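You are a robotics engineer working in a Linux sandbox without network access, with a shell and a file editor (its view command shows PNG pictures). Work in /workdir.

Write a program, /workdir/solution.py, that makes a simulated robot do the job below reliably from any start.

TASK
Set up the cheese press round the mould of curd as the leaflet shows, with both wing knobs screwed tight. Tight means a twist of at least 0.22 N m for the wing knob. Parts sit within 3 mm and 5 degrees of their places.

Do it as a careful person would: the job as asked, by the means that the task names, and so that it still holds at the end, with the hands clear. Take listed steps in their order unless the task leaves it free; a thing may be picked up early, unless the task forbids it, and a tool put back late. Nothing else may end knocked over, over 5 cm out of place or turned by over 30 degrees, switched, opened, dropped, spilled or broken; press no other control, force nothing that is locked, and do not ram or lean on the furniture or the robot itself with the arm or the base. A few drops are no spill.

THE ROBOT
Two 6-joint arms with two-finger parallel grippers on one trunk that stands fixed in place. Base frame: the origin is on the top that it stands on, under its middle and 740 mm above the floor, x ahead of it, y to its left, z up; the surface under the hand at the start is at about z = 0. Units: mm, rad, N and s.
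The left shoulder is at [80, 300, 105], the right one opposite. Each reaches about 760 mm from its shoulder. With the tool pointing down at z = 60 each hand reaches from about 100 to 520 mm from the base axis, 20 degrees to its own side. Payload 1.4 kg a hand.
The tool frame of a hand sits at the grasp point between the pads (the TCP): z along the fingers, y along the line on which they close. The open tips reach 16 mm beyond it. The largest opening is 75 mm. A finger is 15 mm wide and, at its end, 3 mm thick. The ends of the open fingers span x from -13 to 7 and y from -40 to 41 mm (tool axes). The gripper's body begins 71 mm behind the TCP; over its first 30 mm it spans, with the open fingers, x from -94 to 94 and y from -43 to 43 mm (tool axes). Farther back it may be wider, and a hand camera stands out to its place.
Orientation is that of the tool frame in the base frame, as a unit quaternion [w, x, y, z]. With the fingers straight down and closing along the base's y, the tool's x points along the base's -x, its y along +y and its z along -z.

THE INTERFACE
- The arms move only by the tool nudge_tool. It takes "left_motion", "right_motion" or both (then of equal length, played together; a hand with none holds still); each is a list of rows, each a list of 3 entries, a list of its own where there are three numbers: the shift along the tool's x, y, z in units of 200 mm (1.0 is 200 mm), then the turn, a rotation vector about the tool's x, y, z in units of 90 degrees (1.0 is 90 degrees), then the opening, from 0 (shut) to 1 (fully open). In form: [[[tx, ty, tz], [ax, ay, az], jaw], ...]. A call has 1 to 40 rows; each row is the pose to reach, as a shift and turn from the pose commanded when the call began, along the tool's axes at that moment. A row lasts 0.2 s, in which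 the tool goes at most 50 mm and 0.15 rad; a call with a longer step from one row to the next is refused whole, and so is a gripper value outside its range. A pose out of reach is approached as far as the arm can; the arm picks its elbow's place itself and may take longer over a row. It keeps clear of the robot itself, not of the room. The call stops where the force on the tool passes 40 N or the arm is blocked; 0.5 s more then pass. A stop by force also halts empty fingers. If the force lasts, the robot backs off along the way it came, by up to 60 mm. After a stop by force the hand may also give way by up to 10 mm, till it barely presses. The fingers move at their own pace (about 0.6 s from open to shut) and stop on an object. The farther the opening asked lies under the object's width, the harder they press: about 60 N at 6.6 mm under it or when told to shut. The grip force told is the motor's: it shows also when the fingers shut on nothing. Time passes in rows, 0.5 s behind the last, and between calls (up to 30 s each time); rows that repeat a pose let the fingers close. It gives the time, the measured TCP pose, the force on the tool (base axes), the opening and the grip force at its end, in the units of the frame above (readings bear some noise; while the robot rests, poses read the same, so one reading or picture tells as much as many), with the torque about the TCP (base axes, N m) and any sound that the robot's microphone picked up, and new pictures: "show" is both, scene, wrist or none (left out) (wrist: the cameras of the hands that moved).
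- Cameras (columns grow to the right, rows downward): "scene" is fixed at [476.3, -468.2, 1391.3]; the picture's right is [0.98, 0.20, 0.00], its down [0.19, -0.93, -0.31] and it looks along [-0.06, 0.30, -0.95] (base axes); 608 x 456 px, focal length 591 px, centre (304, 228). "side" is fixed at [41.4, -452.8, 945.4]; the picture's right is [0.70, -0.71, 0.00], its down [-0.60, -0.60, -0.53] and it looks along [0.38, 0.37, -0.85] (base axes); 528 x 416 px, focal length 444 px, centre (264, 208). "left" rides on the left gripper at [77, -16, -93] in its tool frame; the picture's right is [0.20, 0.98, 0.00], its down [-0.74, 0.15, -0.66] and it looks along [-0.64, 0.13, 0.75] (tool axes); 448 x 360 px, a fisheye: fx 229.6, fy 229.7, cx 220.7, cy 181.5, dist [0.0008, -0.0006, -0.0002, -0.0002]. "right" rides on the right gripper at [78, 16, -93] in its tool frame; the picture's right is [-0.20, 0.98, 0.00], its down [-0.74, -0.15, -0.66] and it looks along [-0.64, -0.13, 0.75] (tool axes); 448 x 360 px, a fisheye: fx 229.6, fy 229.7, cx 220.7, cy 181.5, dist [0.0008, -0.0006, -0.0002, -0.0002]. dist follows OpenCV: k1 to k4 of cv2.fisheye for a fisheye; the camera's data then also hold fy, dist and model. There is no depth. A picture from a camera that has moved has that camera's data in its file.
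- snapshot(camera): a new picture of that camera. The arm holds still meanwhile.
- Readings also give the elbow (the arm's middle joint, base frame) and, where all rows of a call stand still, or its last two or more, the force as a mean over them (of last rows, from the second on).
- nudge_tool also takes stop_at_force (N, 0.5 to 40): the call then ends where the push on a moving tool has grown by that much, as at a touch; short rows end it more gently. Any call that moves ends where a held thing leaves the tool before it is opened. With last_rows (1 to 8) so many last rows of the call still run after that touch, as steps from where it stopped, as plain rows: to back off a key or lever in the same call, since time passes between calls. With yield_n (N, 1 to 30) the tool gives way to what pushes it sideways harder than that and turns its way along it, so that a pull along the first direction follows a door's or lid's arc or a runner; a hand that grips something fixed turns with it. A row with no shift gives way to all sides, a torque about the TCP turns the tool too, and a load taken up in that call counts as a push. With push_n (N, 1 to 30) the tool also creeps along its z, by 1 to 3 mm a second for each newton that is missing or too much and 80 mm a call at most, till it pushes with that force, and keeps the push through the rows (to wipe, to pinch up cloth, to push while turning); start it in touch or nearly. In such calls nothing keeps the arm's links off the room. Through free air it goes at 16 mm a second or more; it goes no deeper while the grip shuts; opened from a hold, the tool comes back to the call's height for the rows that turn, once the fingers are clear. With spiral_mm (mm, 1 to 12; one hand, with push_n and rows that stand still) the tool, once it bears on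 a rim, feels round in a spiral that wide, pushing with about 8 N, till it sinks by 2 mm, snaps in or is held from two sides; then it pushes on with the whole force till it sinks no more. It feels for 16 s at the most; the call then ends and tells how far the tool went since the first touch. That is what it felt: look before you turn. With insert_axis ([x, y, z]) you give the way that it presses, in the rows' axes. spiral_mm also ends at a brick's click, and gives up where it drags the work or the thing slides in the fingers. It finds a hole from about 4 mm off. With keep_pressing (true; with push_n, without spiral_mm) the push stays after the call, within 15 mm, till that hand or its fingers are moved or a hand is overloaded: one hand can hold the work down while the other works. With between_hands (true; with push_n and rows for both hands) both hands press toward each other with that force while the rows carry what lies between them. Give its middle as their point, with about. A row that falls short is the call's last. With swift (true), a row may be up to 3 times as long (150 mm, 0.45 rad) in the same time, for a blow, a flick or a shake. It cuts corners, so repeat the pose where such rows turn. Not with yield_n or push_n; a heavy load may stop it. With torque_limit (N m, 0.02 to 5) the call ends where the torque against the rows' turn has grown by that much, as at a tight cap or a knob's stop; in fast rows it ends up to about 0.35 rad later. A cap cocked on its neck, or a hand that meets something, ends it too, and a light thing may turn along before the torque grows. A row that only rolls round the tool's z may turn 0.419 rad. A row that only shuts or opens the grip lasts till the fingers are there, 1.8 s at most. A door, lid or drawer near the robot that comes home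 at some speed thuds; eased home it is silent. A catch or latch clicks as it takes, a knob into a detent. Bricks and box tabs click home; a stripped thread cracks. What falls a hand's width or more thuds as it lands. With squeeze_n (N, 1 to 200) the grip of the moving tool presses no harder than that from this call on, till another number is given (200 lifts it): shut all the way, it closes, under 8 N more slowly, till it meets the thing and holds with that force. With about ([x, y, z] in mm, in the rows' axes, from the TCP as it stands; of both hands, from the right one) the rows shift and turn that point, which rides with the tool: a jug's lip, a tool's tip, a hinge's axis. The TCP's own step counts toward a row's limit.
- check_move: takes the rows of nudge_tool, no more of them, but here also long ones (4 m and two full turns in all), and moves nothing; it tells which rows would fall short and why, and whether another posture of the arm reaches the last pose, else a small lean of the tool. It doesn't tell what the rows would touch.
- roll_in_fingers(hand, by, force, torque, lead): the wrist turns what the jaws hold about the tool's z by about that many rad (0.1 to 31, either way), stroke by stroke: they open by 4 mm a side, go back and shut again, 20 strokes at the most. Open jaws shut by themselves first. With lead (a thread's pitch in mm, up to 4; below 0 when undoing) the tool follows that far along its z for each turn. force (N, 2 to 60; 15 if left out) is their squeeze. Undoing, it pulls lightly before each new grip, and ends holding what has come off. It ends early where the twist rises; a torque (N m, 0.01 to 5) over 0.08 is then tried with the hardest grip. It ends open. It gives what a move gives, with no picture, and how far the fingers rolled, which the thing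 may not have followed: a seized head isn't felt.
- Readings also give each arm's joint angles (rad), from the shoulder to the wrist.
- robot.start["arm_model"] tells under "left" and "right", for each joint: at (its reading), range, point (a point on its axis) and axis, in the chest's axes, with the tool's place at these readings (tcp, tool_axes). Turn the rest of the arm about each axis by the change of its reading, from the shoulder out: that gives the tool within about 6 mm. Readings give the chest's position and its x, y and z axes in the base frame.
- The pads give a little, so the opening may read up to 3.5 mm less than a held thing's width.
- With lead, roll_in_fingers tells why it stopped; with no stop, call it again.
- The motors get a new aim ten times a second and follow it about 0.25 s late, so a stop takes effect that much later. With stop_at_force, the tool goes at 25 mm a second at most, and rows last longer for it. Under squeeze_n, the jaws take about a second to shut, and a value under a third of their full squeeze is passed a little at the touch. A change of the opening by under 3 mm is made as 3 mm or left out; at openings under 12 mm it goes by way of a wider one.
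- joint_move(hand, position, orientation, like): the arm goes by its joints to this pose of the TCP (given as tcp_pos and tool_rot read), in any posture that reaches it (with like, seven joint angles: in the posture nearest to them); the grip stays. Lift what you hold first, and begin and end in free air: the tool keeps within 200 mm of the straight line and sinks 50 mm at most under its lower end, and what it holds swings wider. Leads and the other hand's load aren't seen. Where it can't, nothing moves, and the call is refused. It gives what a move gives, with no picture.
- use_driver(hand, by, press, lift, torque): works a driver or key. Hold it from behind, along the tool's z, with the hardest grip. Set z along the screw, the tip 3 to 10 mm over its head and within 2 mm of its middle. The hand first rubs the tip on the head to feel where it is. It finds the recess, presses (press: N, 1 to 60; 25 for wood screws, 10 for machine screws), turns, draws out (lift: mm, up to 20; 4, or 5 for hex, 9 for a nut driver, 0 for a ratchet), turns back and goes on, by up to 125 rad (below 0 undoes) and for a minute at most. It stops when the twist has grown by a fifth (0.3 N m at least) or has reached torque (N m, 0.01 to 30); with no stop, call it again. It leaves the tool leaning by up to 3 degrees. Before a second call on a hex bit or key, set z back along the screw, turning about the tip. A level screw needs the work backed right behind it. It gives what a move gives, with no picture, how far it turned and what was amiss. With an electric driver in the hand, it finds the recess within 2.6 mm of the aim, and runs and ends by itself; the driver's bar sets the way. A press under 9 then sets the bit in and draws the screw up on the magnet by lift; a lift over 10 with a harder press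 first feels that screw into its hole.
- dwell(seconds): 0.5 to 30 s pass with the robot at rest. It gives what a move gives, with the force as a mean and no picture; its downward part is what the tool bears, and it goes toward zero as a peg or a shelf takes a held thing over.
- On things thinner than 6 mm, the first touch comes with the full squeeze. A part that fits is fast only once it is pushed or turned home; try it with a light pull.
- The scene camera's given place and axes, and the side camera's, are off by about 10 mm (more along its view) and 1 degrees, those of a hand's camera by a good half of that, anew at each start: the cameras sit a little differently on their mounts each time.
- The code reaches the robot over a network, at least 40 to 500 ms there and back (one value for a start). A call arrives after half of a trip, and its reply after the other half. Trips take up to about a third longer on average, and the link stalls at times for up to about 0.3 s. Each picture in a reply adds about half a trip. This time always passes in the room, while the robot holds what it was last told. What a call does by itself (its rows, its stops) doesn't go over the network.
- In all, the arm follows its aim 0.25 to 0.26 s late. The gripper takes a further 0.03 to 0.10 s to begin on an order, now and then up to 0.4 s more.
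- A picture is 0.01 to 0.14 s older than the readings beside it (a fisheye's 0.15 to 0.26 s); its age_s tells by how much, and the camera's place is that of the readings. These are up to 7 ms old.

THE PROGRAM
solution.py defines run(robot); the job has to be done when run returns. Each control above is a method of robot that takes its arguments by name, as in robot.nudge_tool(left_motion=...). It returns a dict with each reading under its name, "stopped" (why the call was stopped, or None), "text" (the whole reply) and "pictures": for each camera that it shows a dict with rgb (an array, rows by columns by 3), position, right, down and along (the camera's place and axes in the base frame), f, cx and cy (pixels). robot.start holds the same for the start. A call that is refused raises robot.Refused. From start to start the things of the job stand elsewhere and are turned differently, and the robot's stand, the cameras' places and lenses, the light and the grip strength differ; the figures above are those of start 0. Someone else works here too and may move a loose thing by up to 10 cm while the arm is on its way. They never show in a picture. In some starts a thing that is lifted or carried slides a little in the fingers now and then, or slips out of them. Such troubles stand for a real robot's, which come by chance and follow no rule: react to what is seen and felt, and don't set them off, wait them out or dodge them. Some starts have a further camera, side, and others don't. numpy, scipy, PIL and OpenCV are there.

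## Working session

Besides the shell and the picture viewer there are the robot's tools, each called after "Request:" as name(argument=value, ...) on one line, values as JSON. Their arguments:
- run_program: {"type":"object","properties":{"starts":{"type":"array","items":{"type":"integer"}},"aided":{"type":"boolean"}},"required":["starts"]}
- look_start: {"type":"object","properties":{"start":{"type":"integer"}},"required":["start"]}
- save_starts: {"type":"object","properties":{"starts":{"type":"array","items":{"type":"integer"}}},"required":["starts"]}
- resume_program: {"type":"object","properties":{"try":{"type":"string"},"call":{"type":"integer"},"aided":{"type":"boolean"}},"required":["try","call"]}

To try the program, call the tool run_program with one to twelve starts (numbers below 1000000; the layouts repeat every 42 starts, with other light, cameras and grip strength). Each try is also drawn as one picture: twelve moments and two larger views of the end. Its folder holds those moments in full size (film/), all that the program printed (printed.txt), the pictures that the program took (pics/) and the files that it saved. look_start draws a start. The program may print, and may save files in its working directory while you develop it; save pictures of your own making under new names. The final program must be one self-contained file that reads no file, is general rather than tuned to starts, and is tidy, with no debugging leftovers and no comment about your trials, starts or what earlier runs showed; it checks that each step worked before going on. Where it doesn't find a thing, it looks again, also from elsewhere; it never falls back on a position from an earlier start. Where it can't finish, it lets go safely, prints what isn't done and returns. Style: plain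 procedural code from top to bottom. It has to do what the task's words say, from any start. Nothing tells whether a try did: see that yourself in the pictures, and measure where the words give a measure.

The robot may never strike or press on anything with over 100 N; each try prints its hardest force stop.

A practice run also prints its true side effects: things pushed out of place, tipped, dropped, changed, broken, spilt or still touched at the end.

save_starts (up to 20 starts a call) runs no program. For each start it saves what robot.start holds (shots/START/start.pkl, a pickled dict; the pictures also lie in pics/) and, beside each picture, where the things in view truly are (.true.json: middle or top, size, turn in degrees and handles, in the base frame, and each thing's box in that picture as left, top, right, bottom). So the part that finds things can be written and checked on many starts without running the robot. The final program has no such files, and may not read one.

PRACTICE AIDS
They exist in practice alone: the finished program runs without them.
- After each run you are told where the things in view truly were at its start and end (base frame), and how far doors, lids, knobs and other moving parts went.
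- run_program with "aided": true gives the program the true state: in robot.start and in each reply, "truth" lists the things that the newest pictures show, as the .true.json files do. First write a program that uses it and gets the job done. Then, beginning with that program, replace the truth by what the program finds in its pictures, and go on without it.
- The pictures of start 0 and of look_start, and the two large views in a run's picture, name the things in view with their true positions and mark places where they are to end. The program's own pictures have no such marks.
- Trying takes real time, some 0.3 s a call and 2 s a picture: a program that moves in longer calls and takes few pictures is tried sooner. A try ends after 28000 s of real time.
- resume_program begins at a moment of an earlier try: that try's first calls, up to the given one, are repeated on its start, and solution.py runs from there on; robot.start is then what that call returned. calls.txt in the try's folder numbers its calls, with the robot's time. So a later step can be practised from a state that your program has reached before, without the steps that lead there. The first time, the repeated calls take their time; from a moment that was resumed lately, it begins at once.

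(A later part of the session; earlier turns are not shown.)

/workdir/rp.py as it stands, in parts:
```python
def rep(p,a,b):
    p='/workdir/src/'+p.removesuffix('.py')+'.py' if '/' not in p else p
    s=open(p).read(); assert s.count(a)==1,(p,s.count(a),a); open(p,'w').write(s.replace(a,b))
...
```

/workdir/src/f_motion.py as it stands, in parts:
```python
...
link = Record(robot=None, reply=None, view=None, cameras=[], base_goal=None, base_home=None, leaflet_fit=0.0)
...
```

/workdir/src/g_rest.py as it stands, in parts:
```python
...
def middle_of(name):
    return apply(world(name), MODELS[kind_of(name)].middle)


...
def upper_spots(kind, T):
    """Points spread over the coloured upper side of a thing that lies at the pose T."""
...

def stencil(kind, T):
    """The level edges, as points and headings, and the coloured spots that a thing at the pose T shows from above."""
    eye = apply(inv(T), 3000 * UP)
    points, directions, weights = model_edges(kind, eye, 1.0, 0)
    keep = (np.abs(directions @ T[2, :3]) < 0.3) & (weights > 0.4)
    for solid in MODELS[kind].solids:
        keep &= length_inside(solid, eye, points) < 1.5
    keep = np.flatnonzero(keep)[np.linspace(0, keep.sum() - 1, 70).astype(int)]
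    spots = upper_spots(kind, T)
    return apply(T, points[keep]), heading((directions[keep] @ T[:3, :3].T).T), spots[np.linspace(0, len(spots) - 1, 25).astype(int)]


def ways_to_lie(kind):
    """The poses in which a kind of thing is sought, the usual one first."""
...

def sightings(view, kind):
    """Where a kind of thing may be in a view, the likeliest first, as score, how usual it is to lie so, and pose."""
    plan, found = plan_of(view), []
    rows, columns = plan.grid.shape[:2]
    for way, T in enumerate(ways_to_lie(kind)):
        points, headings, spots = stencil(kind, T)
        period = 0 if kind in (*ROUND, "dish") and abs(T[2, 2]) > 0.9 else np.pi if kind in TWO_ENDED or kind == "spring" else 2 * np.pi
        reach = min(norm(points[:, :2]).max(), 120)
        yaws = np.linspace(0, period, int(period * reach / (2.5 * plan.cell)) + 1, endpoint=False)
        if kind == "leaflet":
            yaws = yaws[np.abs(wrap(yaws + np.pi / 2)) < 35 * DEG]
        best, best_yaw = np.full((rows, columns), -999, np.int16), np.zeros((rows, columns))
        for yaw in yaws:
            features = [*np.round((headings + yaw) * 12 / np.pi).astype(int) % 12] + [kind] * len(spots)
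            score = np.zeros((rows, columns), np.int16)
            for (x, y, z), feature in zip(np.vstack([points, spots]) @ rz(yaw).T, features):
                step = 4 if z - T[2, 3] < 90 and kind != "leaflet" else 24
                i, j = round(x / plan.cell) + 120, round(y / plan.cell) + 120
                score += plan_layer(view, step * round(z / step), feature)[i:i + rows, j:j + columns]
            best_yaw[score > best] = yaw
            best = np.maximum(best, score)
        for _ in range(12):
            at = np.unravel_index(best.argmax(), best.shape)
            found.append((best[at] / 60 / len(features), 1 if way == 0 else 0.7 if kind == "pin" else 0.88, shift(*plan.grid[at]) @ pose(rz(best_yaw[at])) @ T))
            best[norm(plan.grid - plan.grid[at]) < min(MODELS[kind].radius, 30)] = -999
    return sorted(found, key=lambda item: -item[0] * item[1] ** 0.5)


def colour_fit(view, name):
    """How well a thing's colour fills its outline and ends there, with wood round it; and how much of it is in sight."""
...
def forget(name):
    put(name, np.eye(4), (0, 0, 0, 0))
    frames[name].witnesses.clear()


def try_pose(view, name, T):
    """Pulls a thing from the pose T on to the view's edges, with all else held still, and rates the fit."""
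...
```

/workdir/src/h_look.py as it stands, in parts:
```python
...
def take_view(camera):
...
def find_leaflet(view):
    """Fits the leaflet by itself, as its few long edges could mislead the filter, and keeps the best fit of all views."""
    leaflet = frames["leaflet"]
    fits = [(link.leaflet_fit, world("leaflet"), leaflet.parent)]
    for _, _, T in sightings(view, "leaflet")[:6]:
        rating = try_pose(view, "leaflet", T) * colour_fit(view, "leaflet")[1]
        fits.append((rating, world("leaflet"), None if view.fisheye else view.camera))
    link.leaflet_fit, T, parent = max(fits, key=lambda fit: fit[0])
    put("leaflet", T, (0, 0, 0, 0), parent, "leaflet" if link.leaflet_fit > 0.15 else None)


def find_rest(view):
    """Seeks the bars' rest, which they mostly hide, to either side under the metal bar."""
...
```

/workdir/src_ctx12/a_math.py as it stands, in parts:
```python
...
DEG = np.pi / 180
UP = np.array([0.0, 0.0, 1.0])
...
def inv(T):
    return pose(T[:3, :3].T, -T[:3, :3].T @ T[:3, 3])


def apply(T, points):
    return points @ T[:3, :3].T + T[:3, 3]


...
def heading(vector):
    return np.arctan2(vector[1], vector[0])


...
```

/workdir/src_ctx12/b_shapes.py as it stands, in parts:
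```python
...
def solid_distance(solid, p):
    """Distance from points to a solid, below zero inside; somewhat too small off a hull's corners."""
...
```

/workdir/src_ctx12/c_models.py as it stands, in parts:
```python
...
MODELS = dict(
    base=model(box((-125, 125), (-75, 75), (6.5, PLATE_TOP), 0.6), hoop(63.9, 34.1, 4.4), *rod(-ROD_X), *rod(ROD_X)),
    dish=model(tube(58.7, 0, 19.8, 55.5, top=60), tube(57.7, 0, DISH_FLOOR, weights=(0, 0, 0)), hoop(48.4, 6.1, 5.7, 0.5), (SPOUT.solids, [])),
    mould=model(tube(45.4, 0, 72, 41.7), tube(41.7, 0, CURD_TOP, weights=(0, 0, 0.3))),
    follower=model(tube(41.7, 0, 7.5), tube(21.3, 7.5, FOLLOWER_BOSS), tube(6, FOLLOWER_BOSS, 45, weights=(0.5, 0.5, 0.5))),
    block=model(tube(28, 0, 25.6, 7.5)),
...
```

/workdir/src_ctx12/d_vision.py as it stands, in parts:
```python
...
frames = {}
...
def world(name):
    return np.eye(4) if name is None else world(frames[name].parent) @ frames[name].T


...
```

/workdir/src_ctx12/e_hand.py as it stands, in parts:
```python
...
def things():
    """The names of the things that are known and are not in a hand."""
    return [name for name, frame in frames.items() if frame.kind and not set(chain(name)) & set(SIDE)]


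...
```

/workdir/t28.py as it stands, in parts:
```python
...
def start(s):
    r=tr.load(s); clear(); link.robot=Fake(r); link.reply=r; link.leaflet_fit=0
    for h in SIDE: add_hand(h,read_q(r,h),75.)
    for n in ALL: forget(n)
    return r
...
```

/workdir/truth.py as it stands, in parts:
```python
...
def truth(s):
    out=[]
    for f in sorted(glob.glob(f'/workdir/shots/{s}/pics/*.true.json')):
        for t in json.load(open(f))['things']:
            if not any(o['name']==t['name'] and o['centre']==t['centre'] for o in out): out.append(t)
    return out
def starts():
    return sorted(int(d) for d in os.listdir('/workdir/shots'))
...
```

View /workdir/v/a.png

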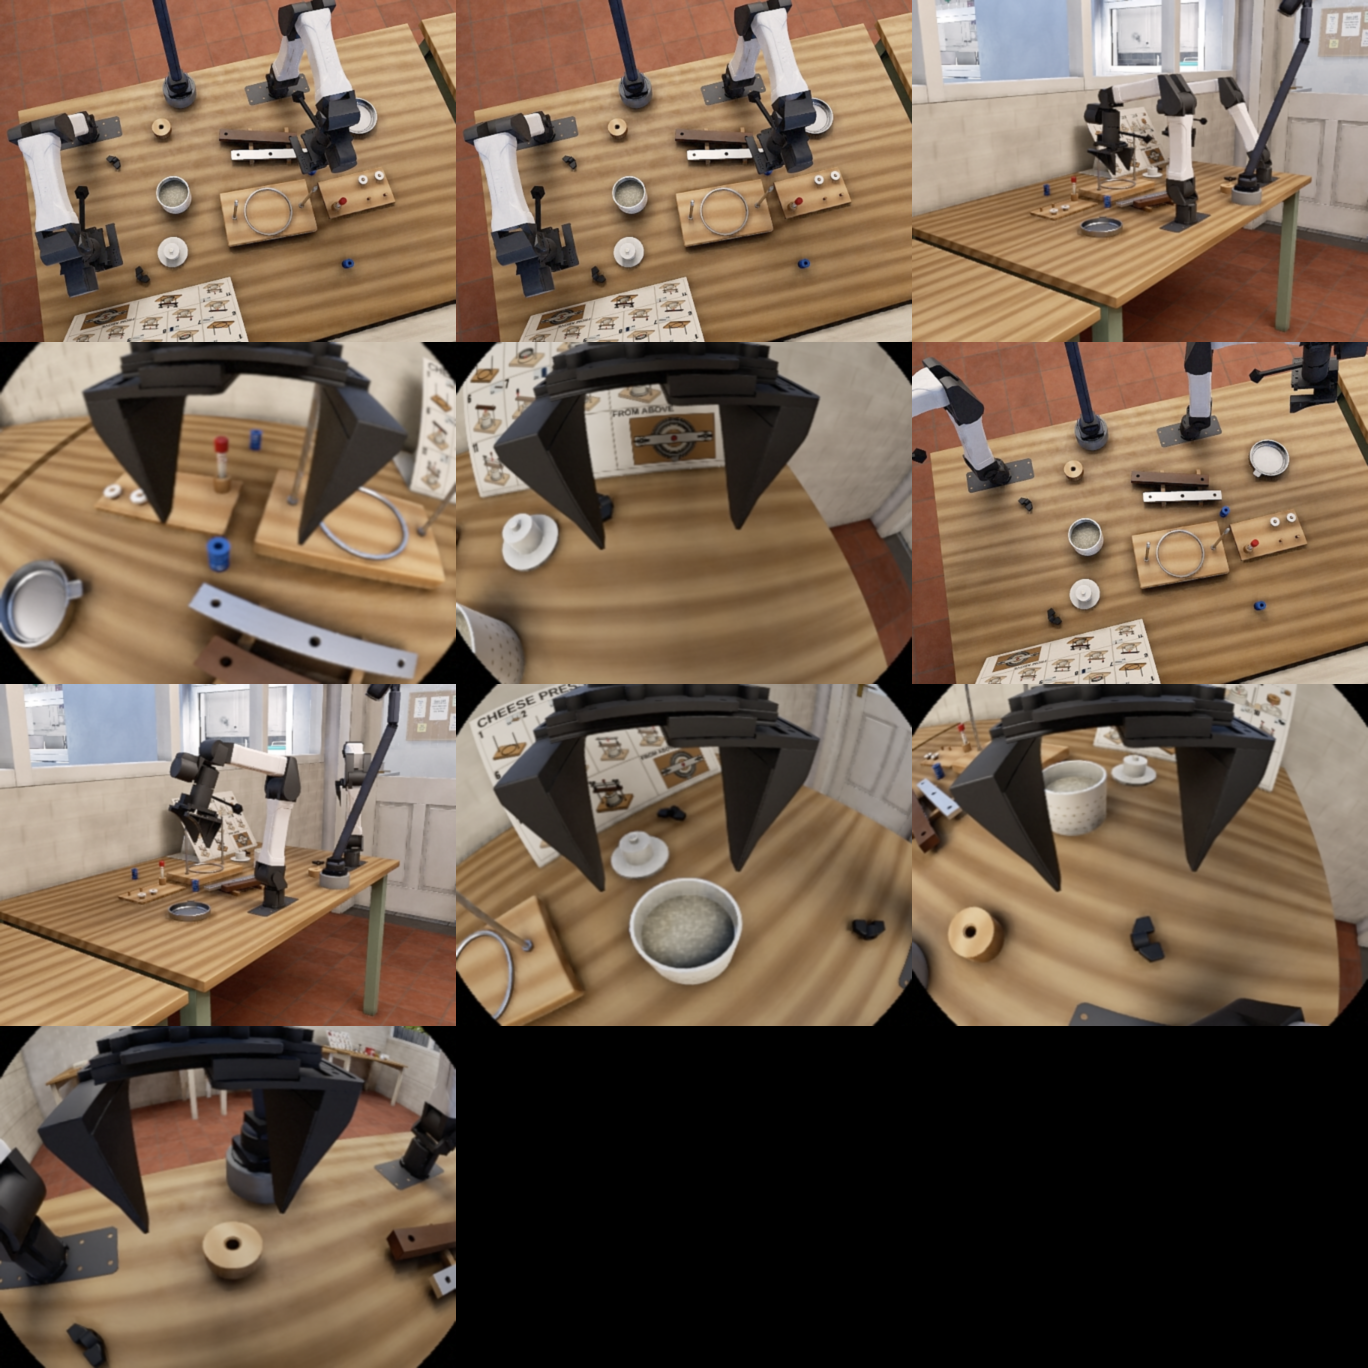

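```bash
cd /workdir && rm -rf src_ctx13 && cp -r src src_ctx13 && cat t28.py | head -40; cat rp.py; cat truth.py; cat src/d_vision.py
```

```text
from t24 import *
ALL=["base","leaflet","board",*PARTS]
class Fake:
    def __init__(s,r): s.r=r
    def snapshot(s,camera): return dict(pictures={camera:s.r['pictures'][camera]})
def start(s):
    r=tr.load(s); clear(); link.robot=Fake(r); link.reply=r; link.leaflet_fit=0
    for h in SIDE: add_hand(h,read_q(r,h),75.)
    for n in ALL: forget(n)
    return r
def rate(s):
    T=tr.truth(s); res={}
    for n in things():
        d=judge(kind_of(n),world(n),T); res[n]=d
    return res
if __name__=='__main__':
  ss=tr.starts()[int(sys.argv[1])::int(sys.argv[2])] if len(sys.argv)>2 else [int(a) for a in sys.argv[1].split(',')]
  for s in ss:
    r=start(s); t0=time.time()
    for cam in os.environ.get('CAMS','scene,side,left,right').split(','):
        search(cam,ALL)
        if os.environ.get('V'): print(cam,{n:(round(d),len(frames[n].witnesses)) for n,d in rate(s).items()})
    res=rate(s); med=np.median([d for d in res.values() if d>=0])
    print(s,f'{time.time()-t0:.0f}s med {med:.0f}','bad',{n:(round(d),len(frames[n].witnesses)) for n,d in res.items() if d>med+9},'once',[n for n in things() if len(frames[n].witnesses)<2 and res[n]<=med+9],'none',[n for n in ALL if n not in things()],flush=True)
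def rep(p,a,b):
    p='/workdir/src/'+p.removesuffix('.py')+'.py' if '/' not in p else p
    s=open(p).read(); assert s.count(a)==1,(p,s.count(a),a); open(p,'w').write(s.replace(a,b))
def cut(p,a,b,new):
    p='/workdir/src/'+p.removesuffix('.py')+'.py' if '/' not in p else p
    s=open(p).read(); i=s.index(a); j=s.index(b,i) if b else len(s); open(p,'w').write(s[:i]+new+s[j:])
import json,glob,os,pickle
def truth(s):
    out=[]
    for f in sorted(glob.glob(f'/workdir/shots/{s}/pics/*.true.json')):
        for t in json.load(open(f))['things']:
            if not any(o['name']==t['name'] and o['centre']==t['centre'] for o in out): out.append(t)
    return out
def starts():
    return sorted(int(d) for d in os.listdir('/workdir/shots'))
def load(s): return pickle.load(open(f'/workdir/shots/{s}/start.pkl','rb'))


# ---------------------------------------------------------------- what is where: frames and their uncertainty

frames = {}
belief = Record(cov=np.zeros((0, 0)))


def new_block(sigmas):
    """Makes room in the filter for further unknowns and returns their indices."""
    n, k = len(belief.cov), len(sigmas)
    cov = np.zeros((n + k, n + k))
    cov[:n, :n], cov[n:, n:] = belief.cov, np.diag(np.square(sigmas))
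    belief.cov = cov
    return np.arange(n, n + k)


def reset_block(block, cov):
    belief.cov[block, :], belief.cov[:, block] = 0, 0
    belief.cov[np.ix_(block, block)] = cov


def spread(T, sideways, height, lean, yaw):
    """Covariance, in the axes of the pose T, of errors along and about the room's axes."""
    R = np.kron(np.eye(2), T[:3, :3])
    return R.T @ np.diag(np.square([sideways, sideways, height, lean, lean, yaw]) + 1e-12) @ R


def world(name):
    return np.eye(4) if name is None else world(frames[name].parent) @ frames[name].T


def put(name, T, sigmas, parent=None, kind=None):
    """Declares a frame to be at the pose T in the room, fixed to a parent, with these errors (see spread)."""
    if name not in frames:
        frames[name] = Record(block=new_block(np.zeros(6)), arm=None, witnesses=set())
    frame = frames[name]
    frame.kind, frame.parent, frame.T = kind, parent, inv(world(parent)) @ T
    reset_block(frame.block, spread(T, *sigmas))


def loosen(name, *sigmas):
    block = frames[name].block
    belief.cov[np.ix_(block, block)] += spread(world(name), *sigmas)


def chain(name):
    return [] if name is None else [name] + chain(frames[name].parent)


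def nudge_frames(step):
    for name, frame in frames.items():
        if frame.arm is not None:
            frame.arm.errors = frame.arm.errors + step[frame.block]
            locate_hand(name)
        elif len(frame.block) and step[frame.block].any():
            frame.T = frame.T @ pose(rot(step[frame.block[3:]]), step[frame.block[:3]])


def remember():
    return belief.cov.copy(), {name: (f.T, f.arm and f.arm.errors) for name, f in frames.items()}


def restore(memory):
    belief.cov = memory[0].copy()
    for name, (T, errors) in memory[1].items():
        frames[name].T = T
        if errors is not None:
            frames[name].arm.errors = errors


# ---------------------------------------------------------------- pictures and model edges

SPILL, SPILL_DOUBT = 0.3, 0.3


def make_view(camera, picture):
    """A picture with its colour gradients: one channel of brightness, two of hue."""
    rgb = cv2.GaussianBlur(picture["rgb"].astype(np.float32), (0, 0), 0.7)
    level = rgb.mean(2, keepdims=True) + 20
    grey = cv2.GaussianBlur(level, (0, 0), 4.0)[..., None]
    hue = cv2.GaussianBlur((rgb + 20) / level, (0, 0), 2.0)
    gradients = []
    for dx, dy in ((1, 0), (0, 1)):
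        g = cv2.Scharr(rgb, cv2.CV_32F, dx, dy, scale=1 / 32) / grey
        light = g.mean(2, keepdims=True)
        tint = g - light * hue
        gradients.append(np.dstack([light, 1.3 * (tint[..., 0] - tint[..., 2]), 2.0 * tint[..., 1]]))
    gx, gy = gradients
    tensor = np.dstack([(gx * gx).sum(2), (gx * gy).sum(2), (gy * gy).sum(2)])
    return Record(camera=camera, rgb=rgb, tensor=tensor, maps=None, plan=None, fisheye=picture.get("model") == "fisheye",
                  f=picture["f"], centre=np.array([picture["cx"], picture["cy"]]) - 0.5, size=np.array(rgb.shape[1::-1]))


def project(view, points):
    """Pixels of points given in the camera's axes."""
    if view.fisheye:
        off = np.maximum(np.hypot(points[..., 0], points[..., 1]), 1e-9)
        return view.centre + points[..., :2] * (view.f * np.arctan2(off, points[..., 2]) / off)[..., None]
    return view.centre + points[..., :2] * (view.f / np.maximum(points[..., 2], 1e-3))[..., None]


def in_picture(view, pixels, border=3):
    inside = ((pixels > border) & (pixels < view.size - 1 - border)).all(-1)
    return inside & (norm(pixels - view.centre) < 236 - border) if view.fisheye else inside


def hidden(eye, points, skip=(), hands=SIDE):
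    """Which points of the room are hidden from the eye by the things and the arms."""
    covered = np.zeros(len(points), bool)
    ray, length = unit(points - eye), norm(points - eye)
    for name, frame in frames.items():
        if frame.kind is None or name in skip:
            continue
        shape, back = MODELS[frame.kind], inv(world(name))
        centre = apply(inv(back), shape.middle) - eye
        near = np.flatnonzero(~covered & (norm(centre - ray * np.clip(ray @ centre, 0, length)[:, None]) < shape.radius))
        for solid in shape.solids if len(near) else ():
            covered[near] |= length_inside(solid, apply(back, eye), apply(back, points[near])) > 0.6
    return covered | hidden_by_links(eye, ray, length, hands)


def model_edges(kind, eye, focal, spacing):
    """Edge points, directions and weights of a model seen from an eye in its own axes, about `spacing` pixels apart."""
    shape = MODELS[kind]
    per_sample = EDGE_STEP * focal / max(norm(shape.middle - eye) - 0.4 * shape.radius, 40)
    edges = shape.edges[::max(1, int(round(spacing / per_sample)))]
    centre, direction, radius = edges[:, :3], edges[:, 3:6], edges[:, 6:7]
    to_eye = eye - centre
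    to_eye -= direction * (to_eye * direction).sum(1, keepdims=True)
    sine = np.minimum(np.abs(radius) / np.maximum(norm(to_eye), 1e-6)[:, None], 1)
    points = centre + radius * np.sqrt(1 - sine ** 2) * np.cross(direction, unit(to_eye)) + np.abs(radius) * sine * unit(to_eye)
    return points, direction, edges[:, 7]


def outline(view, name, spacing=2.5):
    """The edge points of a thing that the view should show."""
    T, camera = world(name), world(view.camera)
    points, directions, weights = model_edges(frames[name].kind, apply(inv(T), camera[:3, 3]), view.f, spacing)
    local = apply(inv(camera) @ T, points)
    keep = in_picture(view, project(view, local))
    keep[keep] = ~hidden(camera[:3, 3], apply(T, points[keep]))
    return Record(view=view, name=name, points=points[keep], directions=directions[keep], weights=weights[keep])


def linearise(edges):
    """Pixels and normals of an outline, and how its pixels move with each unknown of the filter."""
    view, T = edges.view, world(edges.name)
    back = inv(world(view.camera))
    points = apply(T, edges.points)
    local = apply(back, points)
    pixels = project(view, local)
    slope = np.stack([(project(view, local + 0.01 * axis) - pixels) / 0.01 for axis in back[:3, :3].T], -1)
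    tangent = np.einsum("nij,nj->ni", slope, edges.directions @ T[:3, :3].T)
    normals = unit(tangent)[:, ::-1] * [1, -1]
    jacobian = np.zeros((len(points), 2, len(belief.cov)))
    carriers, viewers = chain(edges.name), chain(view.camera)
    for name in set(carriers) ^ set(viewers):
        frame, F = frames[name], world(name)
        if len(frame.block):
            along = slope @ F[:3, :3]
            twist = np.concatenate([along, np.cross(apply(inv(F), points)[:, None], along)], -1)
            jacobian[:, :, frame.block] = (1 if name in carriers else -1) * (twist if frame.arm is None else twist @ frame.arm.gain)
    facing = np.minimum(1, 1.5 * norm(tangent) / norm(slope.reshape(-1, 6)) * np.sqrt(2))
    return pixels, normals, jacobian, edges.weights * facing


def edge_strength(tensor, nx, ny):
    """Contrast across the normal (nx, ny), lessened where the picture's edge runs another way."""
    across = np.maximum(tensor[..., 0] * nx * nx + 2 * tensor[..., 1] * nx * ny + tensor[..., 2] * ny * ny, 0)
    return np.sqrt(across) * (across / (tensor[..., 0] + tensor[..., 2] + 1e-5)) ** 2


def trust(strength):
    return strength ** 2 / (strength ** 2 + 0.06 ** 2)


def nearest_edges(view, pixels, normals, reach):
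    """For each pixel the offset along its normal to the likeliest edge of the picture, and the trust in that edge."""
    offsets = np.arange(-np.ceil(2.5 * reach) - 1, np.ceil(2.5 * reach) + 1.1, 0.5)
    at = (pixels[:, None] + offsets[:, None] * normals[:, None]).astype(np.float32)
    s = edge_strength(cv2.remap(view.tensor, at[..., 0], at[..., 1], cv2.INTER_CUBIC), normals[:, :1], normals[:, 1:])
    before, mid, after = s[:, :-4], s[:, 2:-2], s[:, 4:]
    peak = (mid >= s[:, 1:-3]) & (mid > s[:, 3:-1])
    where = offsets[2:-2] + np.clip(0.5 * (before - after) / np.minimum(before - 2 * mid + after, -1e-9), -0.5, 0.5)
    best = (peak * trust(mid) * mid ** 0.5 * np.exp(-0.5 * (where / reach) ** 2)).argmax(1)
    rows = np.arange(len(pixels))
    return where[rows, best], (peak * trust(mid))[rows, best]


def glare(view, pixels, normals):
    """The contrast across edges, from -1 to 1. Light spills over an edge, which is seen shifted toward its dark side."""
    at = (pixels[:, None] + normals[:, None] * [[-2], [2]]).astype(np.float32)
    behind, ahead = cv2.remap(view.rgb, at[..., 0], at[..., 1], cv2.INTER_LINEAR).mean(2).T + 10
    return (behind - ahead) / (behind + ahead)


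def agreement(edges):
    """The share of an outline that lies on edges of the picture."""
    if len(edges.points) < 6:
        return 0.0
    pixels, normals, _, weights = linearise(edges)
    offset, found = nearest_edges(edges.view, pixels, normals, 1.0)
    return float(weights @ (found * np.exp(-0.5 * (offset / 0.9) ** 2)) / weights.sum())


def refine(outlines, start=None, reaches=(2.5, 2.0, 1.5, 1.0, 0.8, 0.8)):
    """One iterated Kalman update, which pulls the outlines onto the edges of their pictures."""
    outlines = [edges for edges in outlines if len(edges.points) >= 6]
    if not outlines:
        return
    n = len(belief.cov)
    total = np.zeros(n) if start is None else start.copy()
    nudge_frames(total)
    for reach in reaches:
        information, pull = np.zeros((n, n)), np.zeros(n)
        for edges in outlines:
            pixels, normals, jacobian, weights = linearise(edges)
            offset, found = nearest_edges(edges.view, pixels, normals, reach)
            spill = glare(edges.view, pixels + offset[:, None] * normals, normals)
            offset = offset - SPILL * spill
            used = np.flatnonzero(jacobian.any((0, 1)))
            rows = np.einsum("ni,nij->nj", normals, jacobian[:, :, used])
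            weights = weights * found / (1 + (offset / reach) ** 2) ** 2
            weights *= 1 / (0.6 ** 2 * (1 + weights.sum() / 60))
            weighted = rows.T * weights - np.outer(rows.T @ (weights * spill), weights * spill) / (weights @ spill ** 2 + SPILL_DOUBT ** -2)
            edges.spill = SPILL + (weights * spill) @ offset / (weights @ spill ** 2 + SPILL_DOUBT ** -2), (weights @ spill ** 2) ** -0.5  #D
            information[np.ix_(used, used)] += weighted @ rows
            pull[used] += weighted @ (offset + rows @ total[used])
        cov = np.linalg.solve(np.eye(n) + belief.cov @ information, belief.cov)
        step = cov @ pull - total
        nudge_frames(step)
        total += step
    belief.cov = (cov + cov.T) / 2


def edge_maps(view):
    """Trust in an edge near each pixel, for eight directions, less what any place thereabouts would score."""
    if view.maps is None:
        maps = []
        for a in np.arange(8) * np.pi / 8:
            m = cv2.GaussianBlur(cv2.dilate(trust(edge_strength(view.tensor, np.cos(a), np.sin(a))).astype(np.float32), np.ones((2, 2))), (0, 0), 1.0)
            maps.append(m - 0.7 * cv2.blur(m, (25, 25)))
        view.maps = np.pad(np.array(maps), ((0, 0), (1, 1), (1, 1)))
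    return view.maps


def map_values(view, pixels, normals):
    direction = np.round(np.arctan2(normals[..., 1], normals[..., 0]) * 8 / np.pi).astype(int) % 8
    x, y = (np.clip(pixels[..., k] + 2, 0, view.size[k] + 1).astype(int) for k in (0, 1))
    return edge_maps(view)[direction, y, x]


def map_scores(view, pixels, normals, weights):
    """Mean edge score of outlines given as pixels of shape (..., n, 2)."""
    return map_values(view, pixels, normals) @ weights / weights.sum()


def first_guesses(outlines, count=4):
    """Steps of the filter that bring the outlines of one view near its edges, from a search along the main uncertainties."""
    view = outlines[0].view
    pixels, normals, jacobian, weights = (np.concatenate(part) for part in zip(*map(linearise, outlines)))
    used = np.flatnonzero(jacobian.any((0, 1)))
    if not len(used):
        return [None]
    pick = np.unique(np.linspace(0, len(pixels) - 1, 160).astype(int))
    pixels, normals, jacobian, weights = pixels[pick], normals[pick], jacobian[pick][:, :, used], weights[pick]
    values, vectors = np.linalg.eigh(belief.cov[np.ix_(used, used)])
    root = vectors * np.sqrt(np.maximum(values, 0))
    across = np.einsum("ni,nij->nj", normals, jacobian) @ root
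    sizes, modes = np.linalg.svd(across / np.sqrt(len(pixels)), full_matrices=False)[1:]
    if sizes[0] < 0.8:
        return [None]
    sizes, modes = sizes[:6], modes[:6][sizes[:6] > 0.3]
    sizes = sizes[:len(modes)]
    motion = np.moveaxis(jacobian @ (root @ modes.T), -1, 0).reshape(len(modes), -1).astype(np.float32)

    def rate(z):
        moved = pixels.astype(np.float32) + (z.astype(np.float32) @ motion).reshape(len(z), -1, 2)
        return map_scores(view, moved, normals, weights) - 0.004 * (z ** 2).sum(1)

    step = 1.3
    while np.prod(2 * np.floor(3 * sizes[:3] / step) + 1) > 30000:
        step *= 1.1
    axes = [np.arange(-int(3 * s / step), int(3 * s / step) + 1) * step / s if k < 3 else [0.0] for k, s in enumerate(sizes)]
    grid = np.stack(np.meshgrid(*axes, indexing="ij"), -1).reshape(-1, len(sizes))
    scores = np.concatenate([rate(part) for part in np.array_split(grid, len(grid) // 3000 + 1)])
    found, random = [], np.random.default_rng(0)
    for _ in range(3 * count):
        z = grid[scores.argmax()]
        scores[norm((grid - z) * sizes) < 2.2 * step] = -9
        for scale in (2.0, 1.5, 1.0, 0.7, 0.5):
            trials = z + np.vstack([0 * z, random.normal(size=(100, len(z))) * np.minimum(scale / sizes, 0.5 * scale)])
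            rates = rate(trials)
            z = trials[rates.argmax()]
        found.append((rates.max(), z))
    found.sort(key=lambda item: -item[0])
    gain = belief.cov[:, used] @ (vectors / np.sqrt(np.maximum(values, 1e-14)) * (values > 1e-14)) @ modes.T
    kept = []
    for score, z in found:
        if score > 0.7 * found[0][0] - 0.02 and all(norm((z - other) * sizes) > 1.5 for other in kept):
            kept.append(z)
    return [gain @ z for z in kept[:count]]


def match(view, names, least=0.0):
    """Fits these things to a view and returns how well they agree with it; a fit worse than `least` is undone."""
    before, best = remember(), (least, None)
    outlines = [edges for edges in (outline(view, name) for name in names) if len(edges.points) >= 6]
    if not outlines:
        return 0.0
    for guess in first_guesses(outlines):
        if guess is not None:
            nudge_frames(guess)
            outlines = [outline(view, edges.name) for edges in outlines]
            restore(before)
        refine(outlines, guess)
        score = np.average([agreement(edges) for edges in outlines], weights=[np.sqrt(len(e.points) + 1e-9) for e in outlines])
        if score > best[0]:
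            best = score, remember()
        restore(before)
    if best[1] is None:
        return 0.0
    restore(best[1])
    return best[0]
```

```bash
cd /workdir && cat > t63.py <<'E'
from t28 import *
for s in tr.starts()[int(sys.argv[1])::int(sys.argv[2])]:
    r=start(s); t=[x for x in tr.truth(s) if x['name']=='leaflet']; out=[]
    for cam in ('scene','side'):
        if cam not in r['pictures']: continue
        v=take_view(cam); link.leaflet_fit=0; find_leaflet(v)
        T=world('leaflet'); out.append(f"{cam} {link.leaflet_fit:.2f} {T[:2,3].round()} {heading(T[:3,0])/DEG:.0f}"+(f" err {(T[:2,3]-t[0]['centre'][:2]).round()}" if t else ''))
        forget('leaflet')
    print(s,' | '.join(f'{o:52s}' for o in out),flush=True)
E
python3 - <<'E'
from rp import *
rep('g_rest','''    keep = (np.abs(directions @ T[2, :3]) < 0.3) & (weights > 0.4)
''','''    spots = upper_spots(kind, T)
    keep = (np.abs(directions @ T[2, :3]) < 0.3) & (weights > 0.4)
    if kind == "leaflet":
        keep, spots = keep & (points[:, 1] < -90), spots[spots[:, 1] < -30]
''')
rep('g_rest','''astype(int)]
    spots = upper_spots(kind, T)
    return''','''astype(int)]
    return''')
rep('g_rest','''that a thing at the pose T shows from above."""''','''that a thing at the pose T shows from above.
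    Of the leaflet only the foot counts, as a picture may cut off the rest."""''')
E
(./py t63.py 0 2 > o0.txt 2>&1 &  ./py t63.py 1 2 > o1.txt 2>&1; wait); sort -n o0.txt o1.txt
```

```text
0 scene 0.53 [ 665. -301.] -88 err [  3. -22.]         | side 0.00 [0. 0.] 0 err [-662.  279.]               
1 scene 0.57 [ 619. -230.] -90 err [-7. 13.]           | side 0.00 [0. 0.] 0 err [-626.  243.]               
2 scene 0.11 [ 701. -444.] -82 err [ 57. -33.]         | side 0.63 [ 640. -401.] -89 err [-4. 10.]           
3 scene 0.38 [ 642. -449.] -89                         | side 0.63 [ 640. -443.] -89                         
4 scene 0.28 [ 630. -115.] -85 err [ -8. 107.]         | side 0.00 [0. 0.] 0 err [-638.  222.]               
5 scene 0.60 [ 625. -224.] -90 err [19. -3.]           | side 0.00 [0. 0.] 0 err [-606.  221.]               
6 scene 0.53 [ 576. -163.] -99 err [ 1. 34.]           | side 0.00 [0. 0.] 0 err [-575.  197.]               
7 scene 0.40 [ 602. -136.] -93 err [ 4. 20.]           | side 0.26 [589. -93.] -79 err [-9. 63.]             
8 scene 0.34 [ 647. -233.] -99 err [ 6. 27.]           | side 0.20 [ 606. -254.] -93 err [-35.   6.]         
9 scene 0.13 [ 616. -101.] -85 err [-23. 150.]         | side 0.00 [0. 0.] 0 err [-639.  251.]               
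10 scene 0.43 [ 691. -140.] -89 err [ 24. -16.]         | side 0.58 [ 661. -119.] -89 err [-6.  5.]           
11 scene 0.38 [ 617. -312.] -86 err [-10.   6.]         | side 0.01 [247. 573.] -119 err [-380.  891.]        
12 scene 0.44 [ 659. -227.] -94                         | side 0.36 [ 680. -235.] -92                         
13 scene 0.47 [ 659. -185.] -92 err [-7.  5.]           | side 0.00 [0. 0.] 0 err [-666.  190.]               
14 scene 0.31 [ 653. -246.] -90                         | side 0.00 [0. 0.] 0                                 
15 scene 0.39 [ 652. -212.] -90                         | side 0.00 [0. 0.] 0                                 
16 scene 0.41 [ 658. -119.] -85 err [15. 62.]           | side 0.00 [0. 0.] 0 err [-643.  181.]               
17 scene 0.35 [ 669. -325.] -88                         | side 0.00 [0. 0.] 0                                 
19 scene 0.63 [665. -78.] -87 err [18. 13.]             | side 0.31 [ 662. -179.] -85 err [ 15. -88.]         
21 scene 0.52 [629. -90.] -92 err [  2. -21.]           | side 0.00 [0. 0.] 0 err [-627.   69.]               
22 scene 0.37 [ 678. -358.] -91 err [17.  8.]           | side 0.00 [0. 0.] 0 err [-661.  366.]               
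23 scene 0.54 [ 654. -188.] -91                         | side 0.02 [195. 624.] -103                          
24 scene 0.65 [ 632. -225.] -93                         | side 0.03 [237. 178.] -57                           
25 scene 0.48 [ 660. -119.] -92                         | side 0.42 [ 643. -130.] -93                         
26 scene 0.31 [ 625. -191.] -88 err [18. 25.]           | side 0.15 [ 175. -538.] -86 err [-432. -322.]       
27 scene 0.38 [ 646. -158.] -93 err [-8. 14.]           | side 0.00 [0. 0.] 0 err [-654.  172.]               
28 scene 0.38 [ 644. -210.] -89                         | side 0.15 [ 708. -407.] -75                         
29 scene 0.66 [703. -37.] -88                           | side 0.60 [669. -58.] -89                           
30 scene 0.15 [ 703. -376.] -82 err [39.  2.]           | side 0.40 [ 694. -377.] -80 err [30.  1.]           
32 scene 0.44 [ 636. -155.] -93                         | side 0.57 [ 667. -135.] -93                         
33 scene 0.43 [ 620. -639.] -86                         | side 0.00 [0. 0.] 0                                 
34 scene 0.30 [ 632. -253.] -89 err [-5. 28.]           | side 0.00 [0. 0.] 0 err [-637.  281.]               
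35 scene 0.52 [ 621. -188.] -91 err [-20.  -1.]         | side 0.00 [0. 0.] 0 err [-641.  187.]               
36 scene 0.13 [ 713. -291.] -105 err [106.   1.]        | side 0.28 [ 614. -282.] -90 err [ 7. 10.]           
37 scene 0.40 [ 620. -424.] -96 err [5. 9.]             | side 0.38 [ 624. -417.] -95 err [ 9. 16.]           
38 scene 0.18 [ 670. -251.] -69 err [43. 10.]           | side 0.11 [ 710. -333.] -122 err [ 83. -72.]        
39 scene 0.41 [ 657. -196.] -89 err [ 24. -13.]         | side 0.00 [0. 0.] 0 err [-633.  183.]               
40 scene 0.60 [ 645. -439.] -93                         | side 0.36 [ 682. -402.] -92                         
41 scene 0.30 [691. -93.] -92                           | side 0.41 [ 655. -178.] -93                         
42 scene 0.69 [ 675. -275.] -86 err [13.  4.]           | side 0.22 [ 672. -284.] -86 err [10. -5.]           
43 scene 0.40 [ 638. -130.] -91 err [ 12. 113.]         | side 0.01 [118. 654.] -94 err [-508.  897.]         
44 scene 0.41 [ 626. -422.] -87 err [-18. -11.]         | side 0.17 [ 665. -447.] -89 err [ 21. -36.]         
60 scene 0.51 [ 614. -157.] -90                         | side 0.39 [ 632. -181.] -90                         
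```

```bash
cd /workdir && cp src_ctx13/g_rest.py src/g_rest.py && python3 - <<'E'
from rp import *
rep('g_rest','''def stencil(kind, T):
    """The level edges, as points and headings, and the coloured spots that a thing at the pose T shows from above."""''',
'''def stencil(kind, T, top):
    """The level edges, as points and headings, and the coloured spots that a thing at the pose T shows from above, up to
    the height `top`."""''')
rep('g_rest','''< 0.3) & (weights > 0.4)
''','''< 0.3) & (weights > 0.4) & (points[:, 2] < top)
''')
rep('g_rest','''    spots = upper_spots(kind, T)
    return apply''','''    spots = upper_spots(kind, T)
    spots = spots[spots[:, 2] < top]
    return apply''')
rep('g_rest','def sightings(view, kind):','def sightings(view, kind, top=np.inf):')
rep('g_rest','stencil(kind, T)\n        period','stencil(kind, T, top)\n        period')
rep('h_look','''    """Fits the leaflet by itself, as its few long edges could mislead the filter, and keeps the best fit of all views."""
    leaflet = frames["leaflet"]
    fits = [(link.leaflet_fit, world("leaflet"), leaflet.parent)]
    for _, _, T in sightings(view, "leaflet")[:6]:
        rating = try_pose(view, "leaflet", T) * colour_fit(view, "leaflet")[1]
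        fits.append((rating, world("leaflet"), None if view.fisheye else view.camera))
''','''    """Fits the leaflet by itself, as its few long edges could mislead the filter, and keeps the best fit of all views.
    It is also sought by its foot alone, as a picture may cut off the rest."""
    def encloses_nothing():
        middles = [middle_of(name) for name in things() if name != "leaflet"] + [-UP]
        return solid_distance(MODELS["leaflet"].solids[0], apply(inv(world("leaflet")), np.array(middles))).min() > -3

    fits = [(link.leaflet_fit * encloses_nothing(), world("leaflet"), frames["leaflet"].parent)]
    for _, _, T in sightings(view, "leaflet")[:6] + sightings(view, "leaflet", 130)[:5]:
        rating = try_pose(view, "leaflet", T) * (0.5 + 0.5 * colour_fit(view, "leaflet")[1]) * encloses_nothing()
        fits.append((rating, world("leaflet"), None if view.fisheye else view.camera))
''')
E
grep -n "leaflet_fit" src/*.py | head; (./py t63.py 0 2 > o0.txt 2>&1 &  ./py t63.py 1 2 > o1.txt 2>&1; wait); sort -n o0.txt o1.txt
```

```text
src/f_motion.py:9:link = Record(robot=None, reply=None, view=None, cameras=[], base_goal=None, base_home=None, leaflet_fit=0.0)
src/h_look.py:254:    fits = [(link.leaflet_fit * encloses_nothing(), world("leaflet"), frames["leaflet"].parent)]
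src/h_look.py:258:    link.leaflet_fit, T, parent = max(fits, key=lambda fit: fit[0])
src/h_look.py:259:    put("leaflet", T, (0, 0, 0, 0), parent, "leaflet" if link.leaflet_fit > 0.15 else None)
0 scene 0.55 [ 665. -302.] -88 err [  3. -23.]         | side 0.52 [ 683. -278.] -85 err [21.  1.]           
1 scene 0.69 [ 619. -241.] -90 err [-7.  2.]           | side 0.46 [ 630. -232.] -91 err [ 4. 11.]           
2 scene 0.36 [ 659. -405.] -88 err [15.  6.]           | side 0.64 [ 640. -402.] -89 err [-4.  9.]           
3 scene 0.43 [ 644. -448.] -89                         | side 0.67 [ 640. -443.] -89                         
4 scene 0.66 [ 639. -209.] -84 err [ 1. 13.]           | side 0.78 [ 640. -221.] -83 err [2. 1.]             
5 scene 0.66 [ 625. -224.] -90 err [19. -3.]           | side 0.39 [ 627. -203.] -91 err [21. 18.]           
6 scene 0.57 [ 577. -164.] -100 err [ 2. 33.]          | side 0.30 [ 591. -191.] -99 err [16.  6.]           
7 scene 0.40 [ 615. -145.] -89 err [17. 11.]           | side 0.28 [ 602. -137.] -90 err [ 4. 19.]           
8 scene 0.62 [ 646. -240.] -99 err [ 5. 20.]           | side 0.65 [ 645. -258.] -99 err [4. 2.]             
9 scene 0.36 [ 638. -250.] -87 err [-1.  1.]           | side 0.19 [ 649. -242.] -91 err [10.  9.]           
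10 scene 0.38 [ 691. -107.] -89 err [24. 17.]           | side 0.57 [ 661. -119.] -89 err [-6.  5.]           
11 scene 0.54 [ 619. -342.] -86 err [ -8. -24.]         | side 0.75 [ 632. -317.] -87 err [5. 1.]             
12 scene 0.48 [ 658. -221.] -93                         | side 0.51 [ 674. -240.] -94                         
13 scene 0.44 [ 669. -181.] -88 err [3. 9.]             | side 0.53 [ 660. -197.] -94 err [-6. -7.]           
14 scene 0.50 [ 660. -189.] -90                         | side 0.17 [ 672. -137.] -90                         
15 scene 0.67 [ 653. -194.] -90                         | side 0.19 [ 655. -176.] -91                         
16 scene 0.42 [ 657. -109.] -85 err [14. 72.]           | side 0.43 [ 659. -175.] -84 err [16.  6.]           
17 scene 0.34 [ 669. -339.] -88                         | side 0.65 [ 675. -300.] -88                         
19 scene 0.53 [665. -84.] -87 err [18.  7.]             | side 0.51 [ 653. -114.] -88 err [  6. -23.]         
21 scene 0.74 [630. -79.] -92 err [  3. -10.]           | side 0.46 [621. -56.] -91 err [-6. 13.]             
22 scene 0.66 [ 673. -363.] -93 err [12.  3.]           | side 0.54 [ 671. -385.] -93 err [ 10. -19.]         
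23 scene 0.51 [ 660. -185.] -89                         | side 0.32 [ 684. -188.] -90                         
24 scene 0.65 [ 632. -225.] -93                         | side 0.26 [ 657. -266.] -89                         
25 scene 0.48 [ 661. -119.] -92                         | side 0.47 [ 647. -138.] -91                         
26 scene 0.33 [ 626. -211.] -88 err [19.  5.]           | side 0.46 [ 591. -183.] -89 err [-16.  33.]         
27 scene 0.57 [ 645. -173.] -93 err [-9. -1.]           | side 0.14 [ 678. -136.] -91 err [24. 36.]           
28 scene 0.59 [ 641. -202.] -91                         | side 0.32 [ 671. -309.] -91                         
29 scene 0.59 [703. -48.] -88                           | side 0.63 [669. -58.] -89                           
30 scene 0.17 [ 621. -326.] -107 err [-43.  52.]        | side 0.39 [ 679. -343.] -74 err [15. 35.]           
32 scene 0.75 [ 637. -136.] -93                         | side 0.63 [ 666. -140.] -93                         
33 scene 0.43 [ 630. -530.] -86                         | side 0.09 [ 605. -621.] -86                         
34 scene 0.66 [ 640. -282.] -91 err [ 3. -1.]           | side 0.00 [0. 0.] 0 err [-637.  281.]               
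35 scene 0.48 [ 622. -187.] -90 err [-19.   0.]         | side 0.48 [ 648. -167.] -90 err [ 7. 20.]           
36 scene 0.59 [ 614. -279.] -90 err [ 7. 13.]           | side 0.38 [ 614. -282.] -90 err [ 7. 10.]           
37 scene 0.42 [ 618. -437.] -96 err [ 3. -4.]           | side 0.48 [ 624. -422.] -94 err [ 9. 11.]           
38 scene 0.50 [ 636. -252.] -86 err [9. 9.]             | side 0.46 [ 655. -250.] -89 err [28. 11.]           
39 scene 0.65 [ 657. -172.] -89 err [24. 11.]           | side 0.54 [ 647. -174.] -88 err [14.  9.]           
40 scene 0.61 [ 645. -445.] -93                         | side 0.32 [ 692. -355.] -89                         
41 scene 0.49 [ 694. -178.] -90                         | side 0.41 [ 655. -178.] -93                         
42 scene 0.71 [ 675. -275.] -86 err [13.  4.]           | side 0.05 [ 370. -598.] -61 err [-292. -319.]       
43 scene 0.65 [ 636. -233.] -91 err [10. 10.]           | side 0.15 [ 641. -120.] -91 err [ 15. 123.]         
44 scene 0.50 [ 629. -422.] -89 err [-15. -11.]         | side 0.46 [ 679. -391.] -88 err [35. 20.]           
60 scene 0.63 [ 614. -107.] -90                         | side 0.40 [ 632. -182.] -90                         
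```

```bash
cd /workdir && python3 - <<'E'
from rp import *
rep('h_look','''for name in things() if name != "leaflet"] + [-UP]''','''for name in things() if len(frames[name].witnesses) > 1 and name != "leaflet"] + [-UP]''')
E
W=220 ./lg 053_start90 '= set_base' | head -70; cat zoom.py
```

```text
[11 ===== set_base base checkpoint 11 cpu 21 wall 115 MB 322
[11 goal [474.02 139.64 -5.13] 26
[11 truth base [511, 157, 112] [0, 224] -176 0
[11 mine [509.92 148.59 -5.13] 3.7 base [509.92 148.59 -5.13] 3.7
[11 drag right 3.2 [-26.72 -44.02 -0. ] z 94 tilt 68
[15 look 15 right 9 {'base': 0.62}
[17 look 16 right 8 {'base': 0.61}
[21 gap 7.6
[22 pull 3 [ 4.85 2.77 -2.62] [6, 8.8, -1.9]
[23 pull 4.5 [ 3.48 0.61 -3.24] [6.6, 8.1, 1.4]
[26 look 17 right 9 {'base': 0.59}
[27 look 18 right 9 {'base': 0.6}
[27 truth base [481, 136, 112] [0, 224] -165 0
[27 mine [482.62 127.94 -2.95] 14.2 base [482.62 127.94 -2.95] 14.2
[27 drag left 3.7 [-15.07 29.53 -2.3 ] z 114 tilt 68
[28 OFF AIM [ 0.01 -0.36 0.33 2.86 0.22 0.06] [0.8, 0.7, -2.1] [-0.01, -0.02, 0.04]
[29 SHORT clock: 83.3
left_tcp_pos: 512.3, 240.2]
left_tool_rot: -0.562, 0.805, 0.116]
left_contact_force: 0.3, 0.6]
left_torque: -0.02, -0.04]
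left_finger_gap:
left_grip_force:
left_joint [-1.171, -0.237, 0, 1.562, 1.44, 1.607, 0.04]
left_elbow: 261, 362]
right_tcp_pos: -510.4, 242.9]
right_tool_rot: 0.547, 0.824, -0.071]
right_contact_force: -0.5, 0]
right_torque: -0.01, 0.01]
right_finger_gap:
right_grip_force:
right_joint [-1.091, -0.127, 0, 1.45, 1.515, 1.567, 0.08]
right_elbow: -288
[29 SETBACK the right arm fell short 
[30 look 19 scene 9 {'base': 0.64, 'pin': 0.11}
[31 look 20 side 9 {'base': 0.61}
[31 goal [474.02 139.64 -5.13] 26
[31 truth base [481, 136, 112] [0, 224] -165 0
[31 mine [481.89 128.02 -2.97] 14.3 base [481.89 128.02 -2.97] 14.3
[31 drag left 3.7 [-14.31 29.3 -2.27] z 114 tilt 68
[33 look 21 left 1 {'base': 0.63}
[35 look 22 left 1 {'base': 0.65}
[37 gap 7.6
[38 pull 3 [8.85 2.42 3.51] [7.4, -4.1, -0.8]
[41 look 23 left 1 {'base': 0.69}
[42 look 24 left 1 {'base': 0.6}
[42 truth base [480, 152, 112] [0, 224] -157 0
[42 mine [482.36 143.99 -1.26] 23.8 base [482.36 143.99 -1.26] 23.8
[42 drag right 3.3 [-7.02 -7.2 -3.84] z 94 tilt 68
[45 look 25 right 9 {'base': 0.68}
[47 look 26 right 9 {'base': 0.66}
[49 gap 7.6
[50 pull 3 [4.94 2.83 1.3 ] [5.8, 7.5, 1.1]
[51 pull 4.5 [ 3.15 -0.11 0.61] [5.5, 7.9, 0.3]
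[54 look 27 right 9 {'base': 0.69}
[55 look 28 right 9 {'base': 0.64}
[55 truth base [474, 148, 112] [0, 224] -156 0
[55 mine [477.51 139.86 -2.44] 24.2 base [477.51 139.86 -2.44] 24.2
[55 truth base [474, 148, 112] [0, 224] -156 0
[55 mine [477.51 139.86 -2.44] 24.2 base [477.51 139.86 -2.44] 24.2
[55 ===== fit dish checkpoint 55 cpu 29 wall 206 MB 322
[56 OFF AIM [ 0.2 0.9 -0.77 2.47 -0.49 -0.28] [-0.6, 2.3, -1.8] [-0.03, -0.01, 0.04]
[57 SHORT clock: 137.9
left_tcp_pos: 515.8, 245.6]
left_tool_rot: -0.565, 0.802, 0.115]
left_contact_force: 0.4, -0.8]
left_torque: -0.07, -0.01]
left_finger_gap:
left_grip_force:
left_joint [-1.161, -0.216, 0, 1.524, 1.45, 1.607, 0.059]
from dev import *
# zoom.py run ids name [radius] [cols]: crops round a thing, raw over drawn
run=glob.glob(f'runs/{sys.argv[1]}*')[0]; ids=[]
for a in sys.argv[2].split(','): ids+=list(range(int(a.split('-')[0]),int(a.split('-')[-1])+1))
name=sys.argv[3]; r=int(sys.argv[4]) if len(sys.argv)>4 else 60; cols=int(sys.argv[5]) if len(sys.argv)>5 else 4; ims=[]
for i in ids:
    f=glob.glob(f'{run}/dbg/{i:03d}_*.pkl')
    if not f: continue
    v,d=load_look(f[0]); names=[n for n,fr in frames.items() if fr.kind and fr.kind!='palm']
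    c=project(v,apply(inv(world(v.camera)),middle_of(name))); s=180/r
    a=draw(v,[],s,v.picture['rgb'],(c,r),0.6); b=draw(v,names,s,v.picture['rgb'],(c,r),0.6,colours={name:(0,0,255)})
    cv2.putText(a,os.path.basename(f[0])[:-4],(3,14),0,.5,(0,255,255)); ims.append(np.vstack([a,b]))
mont(ims,cols,'v/a.png')
```

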